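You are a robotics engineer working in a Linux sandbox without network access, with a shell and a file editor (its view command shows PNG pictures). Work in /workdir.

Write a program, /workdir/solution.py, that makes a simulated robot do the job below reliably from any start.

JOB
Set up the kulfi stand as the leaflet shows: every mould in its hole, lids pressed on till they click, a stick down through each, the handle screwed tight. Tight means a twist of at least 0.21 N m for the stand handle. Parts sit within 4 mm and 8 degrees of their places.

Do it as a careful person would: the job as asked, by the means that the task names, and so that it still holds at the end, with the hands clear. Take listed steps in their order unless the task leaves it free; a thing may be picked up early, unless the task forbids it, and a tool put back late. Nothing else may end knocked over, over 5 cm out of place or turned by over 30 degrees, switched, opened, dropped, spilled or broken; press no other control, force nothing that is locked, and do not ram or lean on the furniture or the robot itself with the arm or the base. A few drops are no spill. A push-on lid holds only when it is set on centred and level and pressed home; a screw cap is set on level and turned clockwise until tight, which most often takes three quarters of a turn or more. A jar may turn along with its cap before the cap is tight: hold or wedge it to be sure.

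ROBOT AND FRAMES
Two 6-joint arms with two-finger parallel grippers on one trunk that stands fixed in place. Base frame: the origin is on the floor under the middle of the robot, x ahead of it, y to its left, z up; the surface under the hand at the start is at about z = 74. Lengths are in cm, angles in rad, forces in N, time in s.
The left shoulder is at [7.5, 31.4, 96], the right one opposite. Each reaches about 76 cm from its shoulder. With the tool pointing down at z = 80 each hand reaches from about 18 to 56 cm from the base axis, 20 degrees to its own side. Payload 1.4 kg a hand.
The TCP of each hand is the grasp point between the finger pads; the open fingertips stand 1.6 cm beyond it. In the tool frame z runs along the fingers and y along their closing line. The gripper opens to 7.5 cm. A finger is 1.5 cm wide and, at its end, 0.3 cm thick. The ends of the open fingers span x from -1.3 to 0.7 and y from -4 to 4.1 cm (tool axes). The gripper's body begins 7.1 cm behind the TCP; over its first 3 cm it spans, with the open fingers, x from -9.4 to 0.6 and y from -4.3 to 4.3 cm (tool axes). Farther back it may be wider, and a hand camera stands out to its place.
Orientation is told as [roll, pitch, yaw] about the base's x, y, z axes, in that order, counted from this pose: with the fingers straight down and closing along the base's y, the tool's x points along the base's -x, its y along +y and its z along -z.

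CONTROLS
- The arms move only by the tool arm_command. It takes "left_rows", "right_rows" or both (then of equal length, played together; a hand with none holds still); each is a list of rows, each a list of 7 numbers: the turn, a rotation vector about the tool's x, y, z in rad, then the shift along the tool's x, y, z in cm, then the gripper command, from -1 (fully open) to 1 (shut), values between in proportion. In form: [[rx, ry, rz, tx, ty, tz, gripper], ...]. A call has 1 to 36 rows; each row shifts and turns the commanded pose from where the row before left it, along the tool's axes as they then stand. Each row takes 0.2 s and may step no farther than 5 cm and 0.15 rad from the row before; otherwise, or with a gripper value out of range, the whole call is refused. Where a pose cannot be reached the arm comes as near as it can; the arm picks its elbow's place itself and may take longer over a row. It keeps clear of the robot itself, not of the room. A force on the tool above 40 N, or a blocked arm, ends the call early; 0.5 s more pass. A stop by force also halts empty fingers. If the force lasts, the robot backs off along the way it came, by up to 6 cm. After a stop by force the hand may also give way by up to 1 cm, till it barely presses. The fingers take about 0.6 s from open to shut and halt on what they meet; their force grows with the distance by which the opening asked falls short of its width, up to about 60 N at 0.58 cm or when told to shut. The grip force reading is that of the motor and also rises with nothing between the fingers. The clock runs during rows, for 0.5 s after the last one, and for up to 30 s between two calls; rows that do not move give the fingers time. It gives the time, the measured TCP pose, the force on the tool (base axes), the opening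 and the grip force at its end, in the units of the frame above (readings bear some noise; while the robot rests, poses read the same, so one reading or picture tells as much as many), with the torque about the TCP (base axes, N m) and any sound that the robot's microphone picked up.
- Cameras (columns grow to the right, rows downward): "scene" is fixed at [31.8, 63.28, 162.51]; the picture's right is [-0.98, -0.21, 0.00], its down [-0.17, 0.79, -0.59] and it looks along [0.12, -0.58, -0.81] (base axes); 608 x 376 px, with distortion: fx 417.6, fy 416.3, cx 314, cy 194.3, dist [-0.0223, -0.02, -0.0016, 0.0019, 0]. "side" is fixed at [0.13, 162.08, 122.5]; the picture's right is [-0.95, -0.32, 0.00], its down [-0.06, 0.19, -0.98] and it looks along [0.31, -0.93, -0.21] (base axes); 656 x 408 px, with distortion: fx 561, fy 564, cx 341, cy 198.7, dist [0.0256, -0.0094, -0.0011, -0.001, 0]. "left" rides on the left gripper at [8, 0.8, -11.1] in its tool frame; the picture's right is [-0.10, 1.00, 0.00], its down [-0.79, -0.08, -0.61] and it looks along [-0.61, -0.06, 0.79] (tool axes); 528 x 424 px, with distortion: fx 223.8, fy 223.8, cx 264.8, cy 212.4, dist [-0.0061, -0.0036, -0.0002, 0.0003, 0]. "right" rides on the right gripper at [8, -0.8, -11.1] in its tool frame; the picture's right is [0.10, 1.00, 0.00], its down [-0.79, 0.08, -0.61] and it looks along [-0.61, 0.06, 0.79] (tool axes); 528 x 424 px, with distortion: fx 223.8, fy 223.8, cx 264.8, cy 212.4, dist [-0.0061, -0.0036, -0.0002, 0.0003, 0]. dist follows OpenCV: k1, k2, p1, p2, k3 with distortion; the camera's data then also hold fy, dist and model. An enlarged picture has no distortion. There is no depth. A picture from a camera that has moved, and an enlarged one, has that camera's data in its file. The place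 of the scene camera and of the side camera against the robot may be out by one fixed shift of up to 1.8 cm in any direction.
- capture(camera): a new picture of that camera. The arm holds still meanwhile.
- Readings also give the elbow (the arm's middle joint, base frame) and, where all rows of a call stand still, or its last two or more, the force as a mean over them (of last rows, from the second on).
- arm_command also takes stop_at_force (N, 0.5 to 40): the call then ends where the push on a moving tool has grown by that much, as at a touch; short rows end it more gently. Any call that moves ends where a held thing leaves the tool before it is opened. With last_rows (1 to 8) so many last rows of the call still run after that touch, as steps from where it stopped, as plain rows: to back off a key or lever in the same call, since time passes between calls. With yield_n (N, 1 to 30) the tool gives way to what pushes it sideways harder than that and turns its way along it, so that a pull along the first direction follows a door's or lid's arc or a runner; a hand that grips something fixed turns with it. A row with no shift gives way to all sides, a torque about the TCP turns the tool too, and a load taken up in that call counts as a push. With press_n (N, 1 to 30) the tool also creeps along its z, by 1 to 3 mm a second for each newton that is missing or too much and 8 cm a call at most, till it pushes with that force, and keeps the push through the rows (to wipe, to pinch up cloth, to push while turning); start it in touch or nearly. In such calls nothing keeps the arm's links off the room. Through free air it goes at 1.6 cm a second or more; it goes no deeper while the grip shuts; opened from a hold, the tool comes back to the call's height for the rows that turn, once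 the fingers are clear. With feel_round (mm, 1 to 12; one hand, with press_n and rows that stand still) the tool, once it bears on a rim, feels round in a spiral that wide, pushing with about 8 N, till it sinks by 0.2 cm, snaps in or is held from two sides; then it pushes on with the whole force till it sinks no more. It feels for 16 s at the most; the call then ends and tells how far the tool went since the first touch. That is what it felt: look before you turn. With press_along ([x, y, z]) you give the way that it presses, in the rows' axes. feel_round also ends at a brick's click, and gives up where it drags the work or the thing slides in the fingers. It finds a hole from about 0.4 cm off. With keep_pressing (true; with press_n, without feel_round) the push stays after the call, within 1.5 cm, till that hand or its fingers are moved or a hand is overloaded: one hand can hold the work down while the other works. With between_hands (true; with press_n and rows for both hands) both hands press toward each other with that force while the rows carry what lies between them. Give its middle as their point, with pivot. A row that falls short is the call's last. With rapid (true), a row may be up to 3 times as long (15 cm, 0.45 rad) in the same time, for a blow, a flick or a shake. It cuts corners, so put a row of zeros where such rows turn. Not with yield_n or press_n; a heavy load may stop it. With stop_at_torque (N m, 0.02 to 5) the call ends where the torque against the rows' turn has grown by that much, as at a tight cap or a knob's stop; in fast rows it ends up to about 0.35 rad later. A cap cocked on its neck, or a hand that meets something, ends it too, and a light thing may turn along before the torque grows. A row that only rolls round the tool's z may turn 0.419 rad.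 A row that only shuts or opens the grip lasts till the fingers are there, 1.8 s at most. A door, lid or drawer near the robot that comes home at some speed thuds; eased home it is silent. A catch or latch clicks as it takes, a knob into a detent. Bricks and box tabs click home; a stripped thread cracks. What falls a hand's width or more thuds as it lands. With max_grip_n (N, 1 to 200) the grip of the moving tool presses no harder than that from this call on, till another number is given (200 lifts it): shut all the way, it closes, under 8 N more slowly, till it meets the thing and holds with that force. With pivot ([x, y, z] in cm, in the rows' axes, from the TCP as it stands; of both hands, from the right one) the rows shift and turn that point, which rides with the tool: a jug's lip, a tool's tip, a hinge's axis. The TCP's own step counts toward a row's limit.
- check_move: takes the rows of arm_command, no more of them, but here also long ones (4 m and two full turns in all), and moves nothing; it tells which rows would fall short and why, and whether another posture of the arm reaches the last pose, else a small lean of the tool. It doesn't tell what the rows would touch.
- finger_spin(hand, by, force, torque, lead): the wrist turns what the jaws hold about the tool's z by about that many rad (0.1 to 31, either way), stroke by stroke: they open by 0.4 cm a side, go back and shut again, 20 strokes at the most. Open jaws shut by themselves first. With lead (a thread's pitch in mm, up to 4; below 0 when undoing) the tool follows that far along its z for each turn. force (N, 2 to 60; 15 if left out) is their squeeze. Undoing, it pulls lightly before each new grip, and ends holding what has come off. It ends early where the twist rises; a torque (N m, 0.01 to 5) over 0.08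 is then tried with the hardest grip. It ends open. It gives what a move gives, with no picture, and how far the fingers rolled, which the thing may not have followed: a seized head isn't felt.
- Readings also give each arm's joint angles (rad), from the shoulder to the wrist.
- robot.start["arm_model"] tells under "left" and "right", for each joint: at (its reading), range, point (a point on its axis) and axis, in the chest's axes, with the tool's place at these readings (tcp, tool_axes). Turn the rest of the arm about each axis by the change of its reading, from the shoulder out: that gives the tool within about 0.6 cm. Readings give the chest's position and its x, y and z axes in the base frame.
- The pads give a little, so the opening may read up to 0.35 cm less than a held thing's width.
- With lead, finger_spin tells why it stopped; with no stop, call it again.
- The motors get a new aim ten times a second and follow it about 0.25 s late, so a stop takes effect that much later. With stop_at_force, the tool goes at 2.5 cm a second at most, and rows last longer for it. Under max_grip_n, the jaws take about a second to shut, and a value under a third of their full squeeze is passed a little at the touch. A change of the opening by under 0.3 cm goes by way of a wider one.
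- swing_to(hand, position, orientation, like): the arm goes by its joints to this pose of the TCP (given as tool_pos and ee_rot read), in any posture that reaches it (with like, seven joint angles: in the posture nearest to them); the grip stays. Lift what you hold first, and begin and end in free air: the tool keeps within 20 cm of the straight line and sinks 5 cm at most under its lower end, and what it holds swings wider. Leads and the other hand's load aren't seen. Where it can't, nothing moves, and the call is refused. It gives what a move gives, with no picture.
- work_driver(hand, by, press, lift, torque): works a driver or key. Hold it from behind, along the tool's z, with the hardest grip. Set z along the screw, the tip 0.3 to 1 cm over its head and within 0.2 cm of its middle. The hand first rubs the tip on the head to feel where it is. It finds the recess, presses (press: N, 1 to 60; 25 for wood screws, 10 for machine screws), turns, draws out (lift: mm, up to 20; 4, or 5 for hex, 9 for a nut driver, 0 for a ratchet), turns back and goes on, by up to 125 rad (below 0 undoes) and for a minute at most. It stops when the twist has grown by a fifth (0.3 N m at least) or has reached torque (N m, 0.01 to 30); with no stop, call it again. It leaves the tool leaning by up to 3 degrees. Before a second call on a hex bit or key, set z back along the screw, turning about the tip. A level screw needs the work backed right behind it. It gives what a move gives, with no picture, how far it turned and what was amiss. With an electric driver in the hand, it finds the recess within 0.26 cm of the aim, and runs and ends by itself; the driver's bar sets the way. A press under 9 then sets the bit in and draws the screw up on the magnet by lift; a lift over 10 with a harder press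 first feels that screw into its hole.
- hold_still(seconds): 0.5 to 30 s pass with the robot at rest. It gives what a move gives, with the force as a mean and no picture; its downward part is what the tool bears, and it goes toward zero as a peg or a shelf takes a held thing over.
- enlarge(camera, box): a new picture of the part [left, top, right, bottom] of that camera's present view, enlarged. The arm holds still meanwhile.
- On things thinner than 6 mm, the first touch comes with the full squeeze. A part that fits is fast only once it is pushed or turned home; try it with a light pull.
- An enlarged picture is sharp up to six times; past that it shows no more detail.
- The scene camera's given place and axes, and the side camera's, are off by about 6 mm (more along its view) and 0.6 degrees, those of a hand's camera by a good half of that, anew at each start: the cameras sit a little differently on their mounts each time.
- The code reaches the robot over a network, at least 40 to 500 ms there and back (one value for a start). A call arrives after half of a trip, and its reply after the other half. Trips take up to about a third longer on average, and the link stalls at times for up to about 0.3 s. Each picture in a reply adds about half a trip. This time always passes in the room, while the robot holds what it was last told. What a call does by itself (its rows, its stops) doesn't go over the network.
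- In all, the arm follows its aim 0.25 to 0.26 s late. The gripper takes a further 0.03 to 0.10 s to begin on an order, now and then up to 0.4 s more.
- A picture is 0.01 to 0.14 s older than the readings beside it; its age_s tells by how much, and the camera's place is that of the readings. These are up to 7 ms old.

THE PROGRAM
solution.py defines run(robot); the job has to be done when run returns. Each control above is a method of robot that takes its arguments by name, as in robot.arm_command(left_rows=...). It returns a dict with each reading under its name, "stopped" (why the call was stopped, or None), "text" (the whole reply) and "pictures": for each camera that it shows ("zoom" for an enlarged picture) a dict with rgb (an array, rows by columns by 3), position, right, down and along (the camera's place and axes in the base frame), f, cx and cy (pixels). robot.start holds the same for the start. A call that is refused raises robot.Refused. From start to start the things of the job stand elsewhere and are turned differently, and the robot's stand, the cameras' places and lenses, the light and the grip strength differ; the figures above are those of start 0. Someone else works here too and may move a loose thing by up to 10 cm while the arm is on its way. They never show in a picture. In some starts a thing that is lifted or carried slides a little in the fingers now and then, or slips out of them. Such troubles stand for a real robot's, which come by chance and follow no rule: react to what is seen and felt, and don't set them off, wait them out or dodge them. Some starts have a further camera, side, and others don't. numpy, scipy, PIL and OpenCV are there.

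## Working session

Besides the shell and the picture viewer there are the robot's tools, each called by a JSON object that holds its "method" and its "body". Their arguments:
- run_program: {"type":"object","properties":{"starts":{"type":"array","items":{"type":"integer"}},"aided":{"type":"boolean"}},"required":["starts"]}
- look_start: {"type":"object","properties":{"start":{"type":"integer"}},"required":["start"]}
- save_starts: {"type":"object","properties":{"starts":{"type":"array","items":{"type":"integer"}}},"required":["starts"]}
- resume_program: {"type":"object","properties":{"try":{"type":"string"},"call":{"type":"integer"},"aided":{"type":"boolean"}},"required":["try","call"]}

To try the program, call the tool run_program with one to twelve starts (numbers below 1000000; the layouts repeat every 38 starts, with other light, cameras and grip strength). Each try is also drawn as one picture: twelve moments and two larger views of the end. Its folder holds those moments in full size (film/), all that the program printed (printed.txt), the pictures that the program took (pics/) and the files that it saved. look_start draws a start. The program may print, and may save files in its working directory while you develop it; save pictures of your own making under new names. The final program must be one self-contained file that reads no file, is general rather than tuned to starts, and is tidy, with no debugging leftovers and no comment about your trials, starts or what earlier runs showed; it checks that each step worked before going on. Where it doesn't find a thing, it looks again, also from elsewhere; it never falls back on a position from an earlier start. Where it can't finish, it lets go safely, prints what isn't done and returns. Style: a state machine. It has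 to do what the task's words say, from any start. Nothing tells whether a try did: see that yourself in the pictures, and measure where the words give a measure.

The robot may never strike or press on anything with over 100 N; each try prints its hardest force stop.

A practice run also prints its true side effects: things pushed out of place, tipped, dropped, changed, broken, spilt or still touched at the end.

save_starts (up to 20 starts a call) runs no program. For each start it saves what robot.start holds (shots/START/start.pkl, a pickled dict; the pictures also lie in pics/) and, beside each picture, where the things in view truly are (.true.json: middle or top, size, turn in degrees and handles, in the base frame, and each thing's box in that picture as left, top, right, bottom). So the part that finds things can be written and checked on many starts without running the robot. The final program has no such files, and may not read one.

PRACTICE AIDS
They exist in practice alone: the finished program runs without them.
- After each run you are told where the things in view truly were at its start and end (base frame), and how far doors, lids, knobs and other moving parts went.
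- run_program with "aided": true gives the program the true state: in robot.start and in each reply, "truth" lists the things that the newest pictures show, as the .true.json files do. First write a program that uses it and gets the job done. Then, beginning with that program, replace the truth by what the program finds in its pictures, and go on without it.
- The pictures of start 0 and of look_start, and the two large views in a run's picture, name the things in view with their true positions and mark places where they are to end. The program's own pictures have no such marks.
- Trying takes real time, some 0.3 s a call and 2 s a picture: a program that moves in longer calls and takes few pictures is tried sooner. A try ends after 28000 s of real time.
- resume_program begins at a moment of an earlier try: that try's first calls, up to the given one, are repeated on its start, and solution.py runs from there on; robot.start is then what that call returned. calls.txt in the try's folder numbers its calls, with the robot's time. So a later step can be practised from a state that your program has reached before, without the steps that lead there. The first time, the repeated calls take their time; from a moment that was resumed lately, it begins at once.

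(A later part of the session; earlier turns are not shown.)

{"method": "run_program", "body": {"starts": [45,46,47,48,49,50,51,52,53,54,55,56]}}

```text
start 45: the program ran to its end; ended at 1006 s after 642 calls; force stops 0; side effects: none; picture: runs/027_start45/film.png
truly, at the start (base frame, cm): kulfi stand middle [47.9, 7.6, 78.1], turned -86.0 degrees; holder plate middle [52.3, -25.3, 76.0], turned -76.0 degrees; kulfi mould middle [36.5, 40.2, 79.6], turned -90.0 degrees; kulfi mould middle [36.5, 32.0, 79.6], turned -90.0 degrees; kulfi mould middle [36.5, 23.8, 79.6], turned -90.0 degrees; kulfi mould middle [45.0, 40.2, 79.6], turned -90.0 degrees; kulfi mould middle [45.0, 32.0, 79.6], turned -90.0 degrees; kulfi mould middle [45.0, 23.8, 79.6], turned -90.0 degrees; bamboo stick middle [54.3, 42.2, 81.7], turned -90.0 degrees; bamboo stick middle [54.7, 38.0, 81.7], turned -90.0 degrees; bamboo stick middle [54.5, 34.0, 81.7], turned -90.0 degrees; bamboo stick middle [54.5, 30.0, 81.7], turned -90.0 degrees; bamboo stick middle [54.3, 26.0, 81.7], turned -90.0 degrees; bamboo stick middle [54.3, 22.2, 81.7], turned -90.0 degrees; mould lid middle [34.7, -7.8, 76.2], turned -90.0 degrees; mould lid middle [34.7, -15.6, 76.2], turned -90.0 degrees
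truly, at the end (base frame, cm): kulfi stand middle [38.4, 7.1, 78.1], turned -81.0 degrees; holder plate middle [38.5, 7.1, 80.0], turned -27.0 degrees; kulfi mould middle [43.6, 10.3, 78.7], turned 178.0 degrees; kulfi mould middle [43.8, 4.3, 78.7], turned -125.0 degrees; kulfi mould middle [38.7, 1.1, 78.7], turned -65.0 degrees; kulfi mould middle [33.0, 9.9, 78.7], turned 142.0 degrees; kulfi mould middle [33.3, 3.8, 78.7], turned -133.0 degrees; kulfi mould middle [38.2, 13.1, 78.7], turned -105.0 degrees; bamboo stick middle [33.0, 9.8, 81.1], turned -138.0 degrees; bamboo stick middle [38.2, 13.1, 81.1], turned -124.0 degrees; bamboo stick middle [33.3, 3.8, 81.1], turned -135.0 degrees; bamboo stick middle [43.5, 10.2, 81.1], turned -114.0 degrees; bamboo stick middle [38.8, 1.1, 81.1], turned -123.0 degrees; bamboo stick middle [43.8, 4.2, 81.1], turned -111.0 degrees; mould lid middle [33.0, 9.9, 83.1], turned -67.0 degrees; mould lid middle [43.8, 4.3, 83.1], turned -60.0 degrees
the stand is set up; the handle bore a twist of 0.45 N m

start 46: the program ran to its end; ended at 596 s after 398 calls; force stops 0; side effects: none; picture: runs/027_start46/film.png
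truly, at the start (base frame, cm): kulfi stand middle [53.0, 6.0, 78.1], turned -89.0 degrees; holder plate middle [52.1, -28.3, 76.0], turned -78.0 degrees; kulfi mould middle [35.0, 39.7, 79.6], turned -89.0 degrees; kulfi mould middle [35.1, 31.5, 79.6], turned -89.0 degrees; kulfi mould middle [35.2, 23.3, 79.6], turned -89.0 degrees; kulfi mould middle [43.5, 39.8, 79.6], turned -89.0 degrees; kulfi mould middle [43.6, 31.6, 79.6], turned -89.0 degrees; kulfi mould middle [43.7, 23.4, 79.6], turned -89.0 degrees; bamboo stick middle [52.8, 41.8, 81.7], turned -89.0 degrees; bamboo stick middle [53.1, 37.7, 81.7], turned -89.0 degrees; bamboo stick middle [53.1, 33.7, 81.7], turned -89.0 degrees; bamboo stick middle [53.3, 29.8, 81.7], turned -89.0 degrees; bamboo stick middle [53.0, 25.7, 81.7], turned -89.0 degrees; bamboo stick middle [53.1, 21.9, 81.7], turned -89.0 degrees; mould lid middle [35.2, -10.1, 76.2], turned -92.0 degrees; mould lid middle [34.9, -17.9, 76.2], turned -92.0 degrees
truly, at the end (base frame, cm): kulfi stand middle [38.6, 5.6, 78.1], turned -89.0 degrees; holder plate middle [38.6, 5.6, 80.0], turned -31.0 degrees; kulfi mould middle [43.9, 8.4, 78.7], turned -179.0 degrees; kulfi mould middle [43.6, 2.5, 78.7], turned -128.0 degrees; kulfi mould middle [38.5, -0.4, 78.7], turned -69.0 degrees; kulfi mould middle [33.4, 8.8, 78.7], turned 137.0 degrees; kulfi mould middle [33.4, 2.8, 78.7], turned -139.0 degrees; kulfi mould middle [38.7, 11.6, 78.7], turned -109.0 degrees; bamboo stick middle [52.8, 41.8, 81.7], turned -89.0 degrees; bamboo stick middle [53.0, 37.7, 81.7], turned -89.0 degrees; bamboo stick middle [53.1, 33.7, 81.7], turned -89.0 degrees; bamboo stick middle [53.3, 29.8, 81.7], turned -89.0 degrees; bamboo stick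 middle [52.9, 25.7, 81.7], turned -88.0 degrees; bamboo stick middle [43.8, 2.5, 81.1], turned -113.0 degrees; mould lid middle [33.4, 8.8, 83.1], turned -72.0 degrees; mould lid middle [43.6, 2.5, 83.1], turned -54.0 degrees
aim: the left hand cannot reach [38.  -0.2 84.9]
aim: the left hand cannot reach [38.  -0.2 84.9]
aim: the left hand cannot reach [38.  -0.2 84.9]
aim: the left hand cannot reach [38.  -0.2 84.9]
aim: the left hand cannot reach [38.  -0.2 84.9]
aim: the left hand cannot reach [38.  -0.2 84.9]
aim: the left hand cannot reach [38.  -0.2 84.9]
aim: the left hand cannot reach [38.  -0.2 84.9]
aim: the left hand cannot reach [38.  -0.2 84.9]
not done: the handle is not tight; still to be placed: 0 plate, 0 mould, 0 lid, 5 stick, 1 handle

start 47: the program ran to its end; ended at 599 s after 266 calls; force stops 0; side effects: none; picture: runs/027_start47/film.png
truly, at the start (base frame, cm): kulfi stand middle [49.5, 6.6, 78.1], turned -90.0 degrees; holder plate middle [56.1, -26.2, 76.0], turned -69.0 degrees; kulfi mould middle [36.5, 40.2, 79.6], turned -90.0 degrees; kulfi mould middle [36.5, 32.0, 79.6], turned -90.0 degrees; kulfi mould middle [36.5, 23.8, 79.6], turned -90.0 degrees; kulfi mould middle [45.0, 40.2, 79.6], turned -90.0 degrees; kulfi mould middle [45.0, 32.0, 79.6], turned -90.0 degrees; kulfi mould middle [45.0, 23.8, 79.6], turned -90.0 degrees; bamboo stick middle [54.3, 42.2, 81.7], turned -90.0 degrees; bamboo stick middle [54.7, 38.0, 81.7], turned -90.0 degrees; bamboo stick middle [54.5, 34.0, 81.7], turned -90.0 degrees; bamboo stick middle [54.5, 30.0, 81.7], turned -90.0 degrees; bamboo stick middle [54.3, 26.0, 81.7], turned -90.0 degrees; bamboo stick middle [54.3, 22.2, 81.7], turned -90.0 degrees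; mould lid middle [36.5, -10.8, 76.2], turned -83.0 degrees; mould lid middle [37.5, -18.6, 76.2], turned -83.0 degrees
truly, at the end (base frame, cm): kulfi stand middle [39.9, 5.2, 78.1], turned -90.0 degrees; holder plate middle [39.9, 5.1, 80.0], turned -25.0 degrees; kulfi mould middle [44.9, 8.6, 78.7], turned -179.0 degrees; kulfi mould middle [45.4, 2.6, 78.7], turned -130.0 degrees; kulfi mould middle [40.5, -0.9, 78.7], turned -61.0 degrees; kulfi mould middle [39.5, 11.0, 78.7], turned -136.0 degrees; kulfi mould middle [35.0, 1.7, 78.7], turned -139.0 degrees; kulfi mould middle [43.2, 16.2, 78.6], turned -93.0 degrees; bamboo stick middle [54.3, 42.2, 81.7], turned -90.0 degrees; bamboo stick middle [54.7, 38.0, 81.7], turned -90.0 degrees; bamboo stick middle [54.5, 34.0, 81.7], turned -90.0 degrees; bamboo stick middle [54.5, 30.0, 81.7], turned -90.0 degrees; bamboo stick middle [54.3, 25.9, 81.7], turned -90.0 degrees; bamboo stick middle [54.3, 22.2, 81.7], turned -90.0 degrees; mould lid middle [36.5, -10.8, 76.2], turned -83.0 degrees; mould lid middle [37.5, -18.6, 76.2], turned -83.0 degrees
aim: the mould slipped out of the left hand
choose: no hand gets at a mould
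choose: no hand gets at a mould
choose: no hand gets at a mould
choose: no hand gets at a mould
choose: no hand gets at a mould
choose: no hand gets at a mould
choose: no hand gets at a mould
pick_fallen: the mould is not where it should be
choose: no hand gets at a mould
not done: the handle is not tight; still to be placed: 0 plate, 1 mould, 6 lid, 6 stick, 1 handle

start 48: the program ran to its end; ended at 958 s after 307 calls; force stops 0; side effects: none; picture: runs/027_start48/film.png
truly, at the start (base frame, cm): kulfi stand middle [48.5, 7.2, 78.1], turned -96.0 degrees; holder plate middle [52.0, -25.9, 76.0], turned -74.0 degrees; kulfi mould middle [34.8, 39.6, 79.6], turned -86.0 degrees; kulfi mould middle [35.3, 31.4, 79.6], turned -86.0 degrees; kulfi mould middle [35.9, 23.2, 79.6], turned -86.0 degrees; kulfi mould middle [43.3, 40.2, 79.6], turned -86.0 degrees; kulfi mould middle [43.8, 32.0, 79.6], turned -86.0 degrees; kulfi mould middle [44.4, 23.8, 79.6], turned -86.0 degrees; bamboo stick middle [52.5, 42.7, 81.7], turned -86.0 degrees; bamboo stick middle [53.1, 38.6, 81.7], turned -86.0 degrees; bamboo stick middle [53.2, 34.6, 81.7], turned -86.0 degrees; bamboo stick middle [53.4, 30.6, 81.7], turned -86.0 degrees; bamboo stick middle [53.5, 26.6, 81.7], turned -86.0 degrees; bamboo stick middle [53.8, 22.8, 81.7], turned -86.0 degrees; mould lid middle [33.9, -8.8, 76.2], turned -88.0 degrees; mould lid middle [34.2, -16.6, 76.2], turned -88.0 degrees
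truly, at the end (base frame, cm): kulfi stand middle [37.5, 6.0, 78.1], turned -97.0 degrees; holder plate middle [47.5, -7.8, 77.9], turned -48.0 degrees; kulfi mould middle [34.8, 39.6, 79.6], turned -86.0 degrees; kulfi mould middle [35.3, 31.4, 79.6], turned -86.0 degrees; kulfi mould middle [35.9, 23.2, 79.6], turned -86.0 degrees; kulfi mould middle [43.3, 40.2, 79.6], turned -86.0 degrees; kulfi mould middle [43.8, 32.0, 79.6], turned -86.0 degrees; kulfi mould middle [44.4, 23.8, 79.6], turned -86.0 degrees; bamboo stick middle [52.5, 42.7, 81.7], turned -86.0 degrees; bamboo stick middle [53.1, 38.6, 81.7], turned -86.0 degrees; bamboo stick middle [53.2, 34.6, 81.7], turned -86.0 degrees; bamboo stick middle [53.4, 30.6, 81.7], turned -86.0 degrees; bamboo stick middle [53.5, 26.6, 81.7], turned -86.0 degrees; bamboo stick middle [53.8, 22.8, 81.7], turned -86.0 degrees; mould lid middle [33.9, -8.8, 76.2], turned -88.0 degrees; mould lid middle [34.2, -16.6, 76.2], turned -88.0 degrees
aim: the plate slipped out of the right hand
search: a plate is nowhere to be seen
search: a plate is nowhere to be seen
search: a plate is nowhere to be seen
pick: the plate is not where it should be
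pick: the plate is not where it should be
search: a plate is nowhere to be seen
search: a plate is nowhere to be seen
search: a plate is nowhere to be seen
not done: the handle is not tight; still to be placed: 1 plate, 6 mould, 6 lid, 6 stick, 1 handle

start 49: the program ran to its end; ended at 1136 s after 631 calls; force stops 0; side effects: none; picture: runs/027_start49/film.png
truly, at the start (base frame, cm): kulfi stand middle [51.4, 5.5, 78.1], turned -89.0 degrees; holder plate middle [52.1, -27.9, 76.0], turned -72.0 degrees; kulfi mould middle [36.5, 40.2, 79.6], turned -90.0 degrees; kulfi mould middle [36.5, 32.0, 79.6], turned -90.0 degrees; kulfi mould middle [36.5, 23.8, 79.6], turned -90.0 degrees; kulfi mould middle [45.0, 40.2, 79.6], turned -90.0 degrees; kulfi mould middle [45.0, 32.0, 79.6], turned -90.0 degrees; kulfi mould middle [45.0, 23.8, 79.6], turned -90.0 degrees; bamboo stick middle [54.3, 42.2, 81.7], turned -90.0 degrees; bamboo stick middle [54.7, 38.0, 81.7], turned -90.0 degrees; bamboo stick middle [54.5, 34.0, 81.7], turned -90.0 degrees; bamboo stick middle [54.5, 30.0, 81.7], turned -90.0 degrees; bamboo stick middle [54.3, 26.0, 81.7], turned -90.0 degrees; bamboo stick middle [54.3, 22.2, 81.7], turned -90.0 degrees; mould lid middle [33.4, -11.5, 76.2], turned -86.0 degrees; mould lid middle [34.0, -19.3, 76.2], turned -86.0 degrees
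truly, at the end (base frame, cm): kulfi stand middle [36.9, 5.0, 78.1], turned -88.0 degrees; holder plate middle [37.0, 4.9, 80.0], turned -25.0 degrees; kulfi mould middle [41.9, 8.3, 78.7], turned -179.0 degrees; kulfi mould middle [42.4, 2.5, 78.7], turned -132.0 degrees; kulfi mould middle [37.5, -1.1, 78.7], turned -60.0 degrees; kulfi mould middle [31.5, 7.5, 78.7], turned 144.0 degrees; kulfi mould middle [32.1, 1.4, 78.7], turned -140.0 degrees; kulfi mould middle [36.5, 10.9, 78.7], turned -112.0 degrees; bamboo stick middle [31.4, 7.5, 81.1], turned -146.0 degrees; bamboo stick middle [36.6, 10.8, 81.1], turned -131.0 degrees; bamboo stick middle [32.1, 1.5, 81.1], turned -142.0 degrees; bamboo stick middle [41.9, 8.3, 81.1], turned -169.0 degrees; bamboo stick middle [37.5, -1.2, 81.1], turned -129.0 degrees; bamboo stick middle [42.4, 2.5, 81.1], turned -117.0 degrees; mould lid middle [31.5, 7.5, 83.1], turned -63.0 degrees; mould lid middle [42.4, 2.5, 83.1], turned -46.0 degrees
the stand is set up; the handle bore a twist of 0.53 N m

start 50: the program ran to its end; ended at 1063 s after 657 calls; force stops 0; side effects: none; picture: runs/027_start50/film.png
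truly, at the start (base frame, cm): kulfi stand middle [52.2, 4.2, 78.1], turned -90.0 degrees; holder plate middle [52.5, -28.9, 76.0], turned -75.0 degrees; kulfi mould middle [36.5, 40.2, 79.6], turned -90.0 degrees; kulfi mould middle [36.5, 32.0, 79.6], turned -90.0 degrees; kulfi mould middle [36.5, 23.8, 79.6], turned -90.0 degrees; kulfi mould middle [45.0, 40.2, 79.6], turned -90.0 degrees; kulfi mould middle [45.0, 32.0, 79.6], turned -90.0 degrees; kulfi mould middle [45.0, 23.8, 79.6], turned -90.0 degrees; bamboo stick middle [54.3, 42.2, 81.7], turned -90.0 degrees; bamboo stick middle [54.7, 38.0, 81.7], turned -90.0 degrees; bamboo stick middle [54.5, 34.0, 81.7], turned -90.0 degrees; bamboo stick middle [54.5, 30.0, 81.7], turned -90.0 degrees; bamboo stick middle [54.3, 26.0, 81.7], turned -90.0 degrees; bamboo stick middle [54.3, 22.2, 81.7], turned -90.0 degrees; mould lid middle [34.6, -11.6, 76.2], turned -89.0 degrees; mould lid middle [34.7, -19.4, 76.2], turned -89.0 degrees
truly, at the end (base frame, cm): kulfi stand middle [40.9, 7.2, 78.1], turned -110.0 degrees; holder plate middle [41.0, 7.2, 80.0], turned -47.0 degrees; kulfi mould middle [46.8, 8.5, 78.7], turned 160.0 degrees; kulfi mould middle [45.1, 2.8, 78.7], turned -152.0 degrees; kulfi mould middle [39.3, 1.4, 78.7], turned -83.0 degrees; kulfi mould middle [36.8, 11.6, 78.7], turned 125.0 degrees; kulfi mould middle [35.1, 5.8, 78.7], turned -161.0 degrees; kulfi mould middle [42.7, 12.9, 78.7], turned -132.0 degrees; bamboo stick middle [36.8, 11.5, 81.1], turned -165.0 degrees; bamboo stick middle [42.7, 12.9, 81.1], turned -152.0 degrees; bamboo stick middle [35.1, 5.8, 81.1], turned -162.0 degrees; bamboo stick middle [46.8, 8.5, 81.1], turned -141.0 degrees; bamboo stick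 middle [39.3, 1.4, 81.1], turned -150.0 degrees; bamboo stick middle [45.2, 2.7, 81.1], turned -138.0 degrees; mould lid middle [36.8, 11.6, 83.1], turned -86.0 degrees; mould lid middle [45.1, 2.8, 83.1], turned -68.0 degrees
the stand is set up; the handle bore a twist of 0.51 N m

start 51: the program ran to its end; ended at 732 s after 389 calls; force stops 0; side effects: none; picture: runs/027_start51/film.png
truly, at the start (base frame, cm): kulfi stand middle [50.3, 6.6, 78.1], turned -97.0 degrees; holder plate middle [55.2, -27.6, 76.0], turned -74.0 degrees; kulfi mould middle [33.7, 40.8, 79.6], turned -92.0 degrees; kulfi mould middle [33.4, 32.6, 79.6], turned -92.0 degrees; kulfi mould middle [33.1, 24.4, 79.6], turned -92.0 degrees; kulfi mould middle [42.2, 40.5, 79.6], turned -92.0 degrees; kulfi mould middle [41.9, 32.3, 79.6], turned -92.0 degrees; kulfi mould middle [41.5, 24.1, 79.6], turned -92.0 degrees; bamboo stick middle [51.6, 42.0, 81.7], turned -92.0 degrees; bamboo stick middle [51.8, 38.0, 81.7], turned -92.0 degrees; bamboo stick middle [51.4, 33.9, 81.7], turned -92.0 degrees; bamboo stick middle [51.3, 29.9, 81.7], turned -92.0 degrees; bamboo stick middle [50.9, 25.9, 81.7], turned -92.0 degrees; bamboo stick middle [50.8, 22.1, 81.7], turned -92.0 degrees; mould lid middle [37.1, -10.6, 76.2], turned -88.0 degrees; mould lid middle [37.4, -18.4, 76.2], turned -88.0 degrees
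truly, at the end (base frame, cm): kulfi stand middle [36.9, 5.9, 78.1], turned -98.0 degrees; holder plate middle [36.9, 5.8, 80.0], turned -27.0 degrees; kulfi mould middle [42.0, 9.1, 78.7], turned -174.0 degrees; kulfi mould middle [42.2, 3.2, 78.7], turned -140.0 degrees; kulfi mould middle [37.2, -0.2, 78.7], turned -64.0 degrees; kulfi mould middle [31.6, 8.5, 78.7], turned 141.0 degrees; kulfi mould middle [31.9, 2.5, 78.7], turned -144.0 degrees; kulfi mould middle [36.6, 11.8, 78.7], turned -114.0 degrees; bamboo stick middle [51.6, 42.0, 81.7], turned -92.0 degrees; bamboo stick middle [51.8, 38.0, 81.7], turned -92.0 degrees; bamboo stick middle [51.4, 33.9, 81.7], turned -92.0 degrees; bamboo stick middle [51.3, 29.9, 81.7], turned -92.0 degrees; bamboo stick middle [50.9, 25.9, 81.7], turned -92.0 degrees; bamboo stick middle [50.8, 22.1, 81.7], turned -91.0 degrees; mould lid middle [31.6, 8.5, 83.1], turned -63.0 degrees; mould lid middle [42.2, 3.2, 83.1], turned -50.0 degrees
aim: the left hand cannot reach [41.9  3.4 84.9]
aim: the left hand cannot reach [41.9  3.4 84.9]
aim: the left hand cannot reach [41.9  3.4 84.9]
aim: the left hand cannot reach [41.9  3.4 84.9]
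aim: the left hand cannot reach [41.9  3.4 84.9]
aim: the left hand cannot reach [41.9  3.4 84.9]
aim: the left hand cannot reach [41.9  3.4 84.9]
aim: the left hand cannot reach [41.9  3.4 84.9]
aim: the left hand cannot reach [41.9  3.4 84.9]
not done: the handle is not tight; still to be placed: 0 plate, 0 mould, 0 lid, 6 stick, 1 handle

start 52: the program ran to its end; ended at 717 s after 390 calls; force stops 0; side effects: none; picture: runs/027_start52/film.png
truly, at the start (base frame, cm): kulfi stand middle [46.5, 7.4, 78.1], turned -87.0 degrees; holder plate middle [51.2, -26.2, 76.0], turned -80.0 degrees; kulfi mould middle [36.5, 40.2, 79.6], turned -90.0 degrees; kulfi mould middle [36.5, 32.0, 79.6], turned -90.0 degrees; kulfi mould middle [36.5, 23.8, 79.6], turned -90.0 degrees; kulfi mould middle [45.0, 40.2, 79.6], turned -90.0 degrees; kulfi mould middle [45.0, 32.0, 79.6], turned -90.0 degrees; kulfi mould middle [45.0, 23.8, 79.6], turned -90.0 degrees; bamboo stick middle [54.3, 42.2, 81.7], turned -90.0 degrees; bamboo stick middle [54.7, 38.0, 81.7], turned -90.0 degrees; bamboo stick middle [54.5, 34.0, 81.7], turned -90.0 degrees; bamboo stick middle [54.5, 30.0, 81.7], turned -90.0 degrees; bamboo stick middle [54.3, 26.0, 81.7], turned -90.0 degrees; bamboo stick middle [54.3, 22.2, 81.7], turned -90.0 degrees; mould lid middle [35.0, -7.3, 76.2], turned -94.0 degrees; mould lid middle [34.4, -15.1, 76.2], turned -94.0 degrees
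truly, at the end (base frame, cm): kulfi stand middle [38.6, 7.5, 78.1], turned -86.0 degrees; holder plate middle [38.7, 7.5, 80.0], turned -34.0 degrees; kulfi mould middle [44.0, 10.0, 78.7], turned 178.0 degrees; kulfi mould middle [43.6, 4.1, 78.7], turned -129.0 degrees; kulfi mould middle [38.3, 1.5, 78.7], turned -70.0 degrees; kulfi mould middle [33.7, 10.9, 78.7], turned -61.0 degrees; kulfi mould middle [33.3, 4.8, 78.7], turned -137.0 degrees; kulfi mould middle [39.1, 13.5, 78.7], turned -107.0 degrees; bamboo stick middle [54.3, 42.2, 81.7], turned -90.0 degrees; bamboo stick middle [54.7, 38.0, 81.7], turned -90.0 degrees; bamboo stick middle [54.5, 34.0, 81.7], turned -90.0 degrees; bamboo stick middle [54.5, 30.0, 81.7], turned -90.0 degrees; bamboo stick middle [63.1, 26.6, 74.9], turned -78.0 degrees; bamboo stick middle [43.6, 4.1, 81.1], turned -115.0 degrees; mould lid middle [33.7, 10.9, 83.1], turned -86.0 degrees; mould lid middle [43.6, 4.1, 83.1], turned -69.0 degrees
aim: the left hand cannot reach [37.2  0.9 84.9]
aim: the left hand cannot reach [37.2  0.9 84.9]
aim: the left hand cannot reach [37.2  0.9 84.9]
aim: the left hand cannot reach [37.2  0.9 84.9]
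aim: the left hand cannot reach [37.2  0.9 84.9]
aim: the left hand cannot reach [37.2  0.9 84.9]
aim: the left hand cannot reach [37.2  0.9 84.9]
aim: the left hand cannot reach [37.2  0.9 84.9]
aim: the left hand cannot reach [37.2  0.9 84.9]
not done: the handle is not tight; still to be placed: 0 plate, 0 mould, 0 lid, 5 stick, 1 handle

start 53: the program ran to its end; ended at 1202 s after 672 calls; force stops 0; side effects: none; picture: runs/027_start53/film.png
truly, at the start (base frame, cm): kulfi stand middle [47.0, 7.5, 78.1], turned -94.0 degrees; holder plate middle [52.4, -26.2, 76.0], turned -80.0 degrees; kulfi mould middle [37.5, 40.1, 79.6], turned -91.0 degrees; kulfi mould middle [37.4, 31.9, 79.6], turned -91.0 degrees; kulfi mould middle [37.3, 23.7, 79.6], turned -91.0 degrees; kulfi mould middle [46.0, 40.0, 79.6], turned -91.0 degrees; kulfi mould middle [45.9, 31.8, 79.6], turned -91.0 degrees; kulfi mould middle [45.8, 23.6, 79.6], turned -91.0 degrees; bamboo stick middle [55.4, 41.8, 81.7], turned -91.0 degrees; bamboo stick middle [55.7, 37.6, 81.7], turned -91.0 degrees; bamboo stick middle [55.4, 33.6, 81.7], turned -91.0 degrees; bamboo stick middle [55.4, 29.6, 81.7], turned -91.0 degrees; bamboo stick middle [55.4, 25.6, 81.7], turned -91.0 degrees; bamboo stick middle [55.1, 21.8, 81.7], turned -91.0 degrees; mould lid middle [36.1, -7.4, 76.2], turned -94.0 degrees; mould lid middle [35.6, -15.2, 76.2], turned -94.0 degrees
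truly, at the end (base frame, cm): kulfi stand middle [40.6, 7.5, 78.1], turned -97.0 degrees; holder plate middle [40.7, 7.5, 80.0], turned -40.0 degrees; kulfi mould middle [39.7, 1.7, 78.7], turned -98.0 degrees; kulfi mould middle [45.4, 3.7, 78.7], turned -135.0 degrees; kulfi mould middle [46.3, 9.5, 78.7], turned -151.0 degrees; kulfi mould middle [36.0, 11.4, 78.7], turned -63.0 degrees; kulfi mould middle [41.7, 13.5, 78.7], turned -122.0 degrees; kulfi mould middle [35.1, 5.4, 78.7], turned -123.0 degrees; bamboo stick middle [36.0, 11.4, 81.1], turned -142.0 degrees; bamboo stick middle [35.0, 5.3, 81.1], turned -149.0 degrees; bamboo stick middle [41.7, 13.4, 81.1], turned -125.0 degrees; bamboo stick middle [39.7, 1.6, 81.1], turned -135.0 degrees; bamboo stick middle [46.3, 9.5, 81.1], turned -117.0 degrees; bamboo stick middle [45.4, 3.7, 81.1], turned -116.0 degrees; mould lid middle [36.0, 11.4, 83.1], turned -89.0 degrees; mould lid middle [45.4, 3.7, 83.1], turned -73.0 degrees
aim: the mould slipped out of the left hand
insert: the handle has caught on something
the stand is set up; the handle bore a twist of 0.48 N m

start 54: the program ran to its end; ended at 614 s after 397 calls; force stops 0; side effects: none; picture: runs/027_start54/film.png
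truly, at the start (base frame, cm): kulfi stand middle [52.4, 6.6, 78.1], turned -90.0 degrees; holder plate middle [51.3, -27.5, 76.0], turned -74.0 degrees; kulfi mould middle [36.5, 40.2, 79.6], turned -90.0 degrees; kulfi mould middle [36.5, 32.0, 79.6], turned -90.0 degrees; kulfi mould middle [36.5, 23.8, 79.6], turned -90.0 degrees; kulfi mould middle [45.0, 40.2, 79.6], turned -90.0 degrees; kulfi mould middle [45.0, 32.0, 79.6], turned -90.0 degrees; kulfi mould middle [45.0, 23.8, 79.6], turned -90.0 degrees; bamboo stick middle [54.3, 42.2, 81.7], turned -90.0 degrees; bamboo stick middle [54.7, 38.0, 81.7], turned -90.0 degrees; bamboo stick middle [54.5, 34.0, 81.7], turned -90.0 degrees; bamboo stick middle [54.5, 30.0, 81.7], turned -90.0 degrees; bamboo stick middle [54.3, 26.0, 81.7], turned -90.0 degrees; bamboo stick middle [54.3, 22.2, 81.7], turned -90.0 degrees; mould lid middle [33.2, -10.5, 76.2], turned -88.0 degrees; mould lid middle [33.5, -18.3, 76.2], turned -88.0 degrees
truly, at the end (base frame, cm): kulfi stand middle [36.6, 5.9, 78.1], turned -92.0 degrees; holder plate middle [36.6, 5.9, 80.0], turned -23.0 degrees; kulfi mould middle [41.4, 9.5, 78.7], turned -180.0 degrees; kulfi mould middle [42.2, 3.6, 78.7], turned -130.0 degrees; kulfi mould middle [37.4, 0.0, 78.7], turned -62.0 degrees; kulfi mould middle [31.0, 8.2, 78.7], turned 145.0 degrees; kulfi mould middle [31.7, 2.4, 78.7], turned -140.0 degrees; kulfi mould middle [35.9, 11.9, 78.7], turned -112.0 degrees; bamboo stick middle [54.3, 42.2, 81.7], turned -90.0 degrees; bamboo stick middle [54.7, 38.0, 81.7], turned -90.0 degrees; bamboo stick middle [54.5, 34.0, 81.7], turned -90.0 degrees; bamboo stick middle [54.5, 30.0, 81.7], turned -90.0 degrees; bamboo stick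 middle [54.3, 26.1, 81.7], turned -89.0 degrees; bamboo stick middle [42.2, 3.5, 81.1], turned -116.0 degrees; mould lid middle [31.0, 8.2, 83.1], turned -67.0 degrees; mould lid middle [42.2, 3.6, 83.1], turned -48.0 degrees
aim: the left hand cannot reach [37.6  0.1 84.8]
aim: the left hand cannot reach [37.6  0.1 84.8]
aim: the left hand cannot reach [37.6  0.1 84.8]
aim: the left hand cannot reach [37.6  0.1 84.8]
aim: the left hand cannot reach [37.6  0.1 84.8]
aim: the left hand cannot reach [37.6  0.1 84.8]
aim: the left hand cannot reach [37.6  0.1 84.8]
aim: the left hand cannot reach [37.6  0.1 84.8]
aim: the left hand cannot reach [37.6  0.1 84.8]
not done: the handle is not tight; still to be placed: 0 plate, 0 mould, 0 lid, 5 stick, 1 handle

start 55: the program ran to its end; ended at 1030 s after 678 calls; force stops 0; side effects: none; picture: runs/027_start55/film.png
truly, at the start (base frame, cm): kulfi stand middle [53.4, 7.7, 78.1], turned -91.0 degrees; holder plate middle [53.7, -27.6, 76.0], turned -72.0 degrees; kulfi mould middle [36.5, 40.2, 79.6], turned -90.0 degrees; kulfi mould middle [36.5, 32.0, 79.6], turned -90.0 degrees; kulfi mould middle [36.5, 23.8, 79.6], turned -90.0 degrees; kulfi mould middle [45.0, 40.2, 79.6], turned -90.0 degrees; kulfi mould middle [45.0, 32.0, 79.6], turned -90.0 degrees; kulfi mould middle [45.0, 23.8, 79.6], turned -90.0 degrees; bamboo stick middle [54.3, 42.2, 81.7], turned -90.0 degrees; bamboo stick middle [54.7, 38.0, 81.7], turned -90.0 degrees; bamboo stick middle [54.5, 34.0, 81.7], turned -90.0 degrees; bamboo stick middle [54.5, 30.0, 81.7], turned -90.0 degrees; bamboo stick middle [54.3, 26.0, 81.7], turned -90.0 degrees; bamboo stick middle [54.3, 22.2, 81.7], turned -90.0 degrees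; mould lid middle [35.2, -11.0, 76.2], turned -86.0 degrees; mould lid middle [35.7, -18.8, 76.2], turned -86.0 degrees
truly, at the end (base frame, cm): kulfi stand middle [38.5, 5.2, 78.1], turned -88.0 degrees; holder plate middle [38.6, 5.2, 80.0], turned -22.0 degrees; kulfi mould middle [43.3, 8.9, 78.7], turned -166.0 degrees; kulfi mould middle [44.0, 3.0, 78.7], turned -127.0 degrees; kulfi mould middle [39.3, -0.7, 78.7], turned -59.0 degrees; kulfi mould middle [33.0, 7.6, 78.7], turned 148.0 degrees; kulfi mould middle [33.8, 1.6, 78.7], turned -135.0 degrees; kulfi mould middle [37.7, 11.3, 78.7], turned -108.0 degrees; bamboo stick middle [33.0, 7.6, 81.1], turned -141.0 degrees; bamboo stick middle [37.7, 11.2, 81.1], turned -128.0 degrees; bamboo stick middle [33.8, 1.6, 81.1], turned -137.0 degrees; bamboo stick middle [43.3, 8.9, 81.1], turned -116.0 degrees; bamboo stick middle [39.4, -0.8, 81.1], turned -125.0 degrees; bamboo stick middle [44.1, 3.0, 81.1], turned -112.0 degrees; mould lid middle [33.0, 7.6, 83.1], turned -62.0 degrees; mould lid middle [44.0, 3.0, 83.1], turned -42.0 degrees
pick: the lid is not where it should be
the stand is set up; the handle bore a twist of 0.52 N m

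start 56: the program ran to its end; ended at 1179 s after 657 calls; force stops 0; side effects: none; picture: runs/027_start56/film.png
truly, at the start (base frame, cm): kulfi stand middle [46.1, 8.5, 78.1], turned -92.0 degrees; holder plate middle [55.3, -25.9, 76.0], turned -66.0 degrees; kulfi mould middle [36.6, 40.6, 79.6], turned -89.0 degrees; kulfi mould middle [36.8, 32.4, 79.6], turned -89.0 degrees; kulfi mould middle [37.1, 24.2, 79.6], turned -89.0 degrees; kulfi mould middle [45.1, 40.8, 79.6], turned -89.0 degrees; kulfi mould middle [45.3, 32.6, 79.6], turned -89.0 degrees; kulfi mould middle [45.6, 24.4, 79.6], turned -89.0 degrees; bamboo stick middle [54.4, 43.0, 81.7], turned -89.0 degrees; bamboo stick middle [54.9, 38.8, 81.7], turned -89.0 degrees; bamboo stick middle [54.8, 34.8, 81.7], turned -89.0 degrees; bamboo stick middle [54.9, 30.8, 81.7], turned -89.0 degrees; bamboo stick middle [54.8, 26.8, 81.7], turned -89.0 degrees; bamboo stick middle [54.9, 23.0, 81.7], turned -89.0 degrees; mould lid middle [35.1, -11.4, 76.2], turned -80.0 degrees; mould lid middle [36.4, -19.1, 76.2], turned -80.0 degrees
truly, at the end (base frame, cm): kulfi stand middle [38.4, 5.0, 78.1], turned -92.0 degrees; holder plate middle [38.4, 4.9, 80.0], turned -23.0 degrees; kulfi mould middle [43.2, 8.6, 78.7], turned -155.0 degrees; kulfi mould middle [43.9, 2.6, 78.7], turned -130.0 degrees; kulfi mould middle [39.2, -1.0, 78.7], turned -61.0 degrees; kulfi mould middle [32.9, 7.3, 78.7], turned 144.0 degrees; kulfi mould middle [33.6, 1.2, 78.7], turned -140.0 degrees; kulfi mould middle [37.6, 10.9, 78.7], turned -111.0 degrees; bamboo stick middle [32.9, 7.3, 81.1], turned -146.0 degrees; bamboo stick middle [37.5, 10.9, 81.1], turned -134.0 degrees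; bamboo stick middle [33.6, 1.2, 81.1], turned -157.0 degrees; bamboo stick middle [43.2, 8.5, 81.1], turned -120.0 degrees; bamboo stick middle [39.2, -1.1, 81.1], turned -128.0 degrees; bamboo stick middle [43.9, 2.5, 81.1], turned -114.0 degrees; mould lid middle [32.9, 7.3, 83.1], turned -58.0 degrees; mould lid middle [37.6, 10.9, 83.1], turned -86.0 degrees
aim: the mould slipped out of the left hand
the stand is set up; the handle bore a twist of 0.51 N m
```

```bash
cd /workdir; grep -n "def aim" -A28 /tmp/src_025/h_job.py; grep -n "def roomiest" -A14 /tmp/src_025/g_moves.py;  grep -n "def pitches_for" -A10 /tmp/src_025/g_moves.py; grep -n "def plan" -A16 /tmp/src_025/h_job.py; ls runs/027_start46; head -c 1500 runs/027_start46/calls.txt
```

```text
191:    def aim(self):
192-        """Brings the load just over its mouth, upright, by what both cameras show."""
193-        world, hand, part, mouth = self.world, self.hand, self.part, self.mouth
194-        grasp, fit = GRASPS[part.kind], FITS[part.kind]
195-        seated = at_height(mouth.p, mouth.level + grasp.height)
196-        R = roomy_stance(world, hand, seated, self.pitches, grasp.release, [part, mouth.base], self.cruise() - seated[2])[0].R
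197-        travel(world, hand, frame_for(hand, R, mouth.p + UP * (part.shape.top - part.in_hand.inverse().p[2] + 1.0)))
198-        for look in range(5):
199-            self.look_at_stand(hand.frame().p, slides(part, 0.03 if look else 0.15))
200-            log('   aim', part.kind, part.p - mouth.p, 'tilt %.1f' % np.degrees(part.pose.tilt), 'in hand', part.in_hand.inverse().p)
201-            self.frame = frame_for(hand, R, mouth.p)
202-            if look and mouth.miss(part) < 0.45 and part.pose.tilt < 0.03:
203-                hand.lower(self.frame, 0.25, fit.within)
204-                return "insert"
205-            hand.lower(self.frame, 1.1, 0.3)
206-        raise Trouble(f"the {part.kind} does not come to rest over its place")
207-
208-    def insert(self):
209-        hand, part, depth = self.hand, self.part, FITS[self.part.kind].depth
210-        stages = [(1.2, 0.35, 0.3)] + [(depth + 0.4, depth - 0.45, max(0.4, depth / 9))] * (depth > 1.2)
211-        for aim, least, step in stages:
212-            hand.go(self.frame.moved(-UP * aim), step=step, rest=1)
213-            log('   in', part.kind, round(aim, 2), part.p - self.mouth.p, hand.force)
214-            if self.mouth.p[2] - part.p[2] < least:
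215-                raise Trouble(f"the {part.kind} has caught on something")
216-        return "press_home" if part.kind == "lid" else "release"
217-
218-    def press_home(self):
219-        hand, q = self.hand, self.hand.q.copy()
43:def pitches_for(hand, *points):
44-    """The least leans at which the fingers reach all these points."""
45-    pitches = [pitch for pitch in np.radians(np.arange(14, 48, 3))
46-               if hand.reaches(*(hand.stance(point + unit(flat(point - hand.foot)), pitch) for point in points))]
47-    return pitches[:7:2]
48-
49-
50-def skyline(world, hand, way):
51-    """How high the fingertips must be at these points to pass, even with a load that has slid down in them."""
52-    reach = TRAITS[hand.load.kind].radius + 2.8 if hand.load else 0.0
53-    hang = hand.load.shape.top - 0.5 if hand.load else 0.0
calls.txt
film
film.png
pics
printed.txt
solution.py
1 6.0 s arm_command
2 6.1 s capture
3 17.3 s arm_command
4 17.4 s capture
5 21.6 s arm_command
6 21.7 s capture
7 27.8 s arm_command
8 27.8 s capture
9 33.9 s arm_command
10 40.0 s arm_command
11 40.0 s capture
12 47.0 s arm_command
13 47.0 s capture
14 49.5 s arm_command
15 49.5 s capture
16 55.9 s arm_command
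17 56.0 s capture
18 62.1 s arm_command
19 68.2 s arm_command
20 68.2 s enlarge
21 70.2 s arm_command
22 70.9 s arm_command
23 73.2 s arm_command
24 74.6 s arm_command
25 77.0 s arm_command
26 77.0 s enlarge
27 79.8 s arm_command
28 81.0 s arm_command
29 82.6 s arm_command
30 82.6 s enlarge
31 88.9 s arm_command
32 94.9 s arm_command
33 95.0 s enlarge
34 96.5 s arm_command
35 97.3 s arm_command
36 98.1 s arm_command
37 100.3 s arm_command
38 101.5 s arm_command
39 105.8 s arm_command
40 105.9 s enlarge
41 106.0 s enlarge
42 107.1 s arm_command
43 107.1 s enlarge
44 107.2 s enlarge
45 108.4 s arm_command
46 109.2 s arm_command
47 110.0 s arm_command
48 111.7 s arm_command
49 113.7 s arm_command
50 115.3 s arm_command
51 116.7 s arm_command
52 116.7 s enlarge
53 116.8 s enlarge
54 123.2 s arm_command
55 127.8 s arm_command
56 127.8 s enlarge
57 129.9 s arm_command
58 132.1 s arm_command
59 133.0 s arm_command
60 137.8 s arm_command
61 137.8 s enlarge
62 137.9 s enlarge
63 140.5 s arm_command
64 141.3 s arm_command
65 142.1 s arm_command
66 142.1 s enlarge
67 142.2 s enlarge
68 144.3 s arm_command
69 145.0 s arm_command
70 147.0 s arm_command
71 147.8 s arm_command
72 148
```

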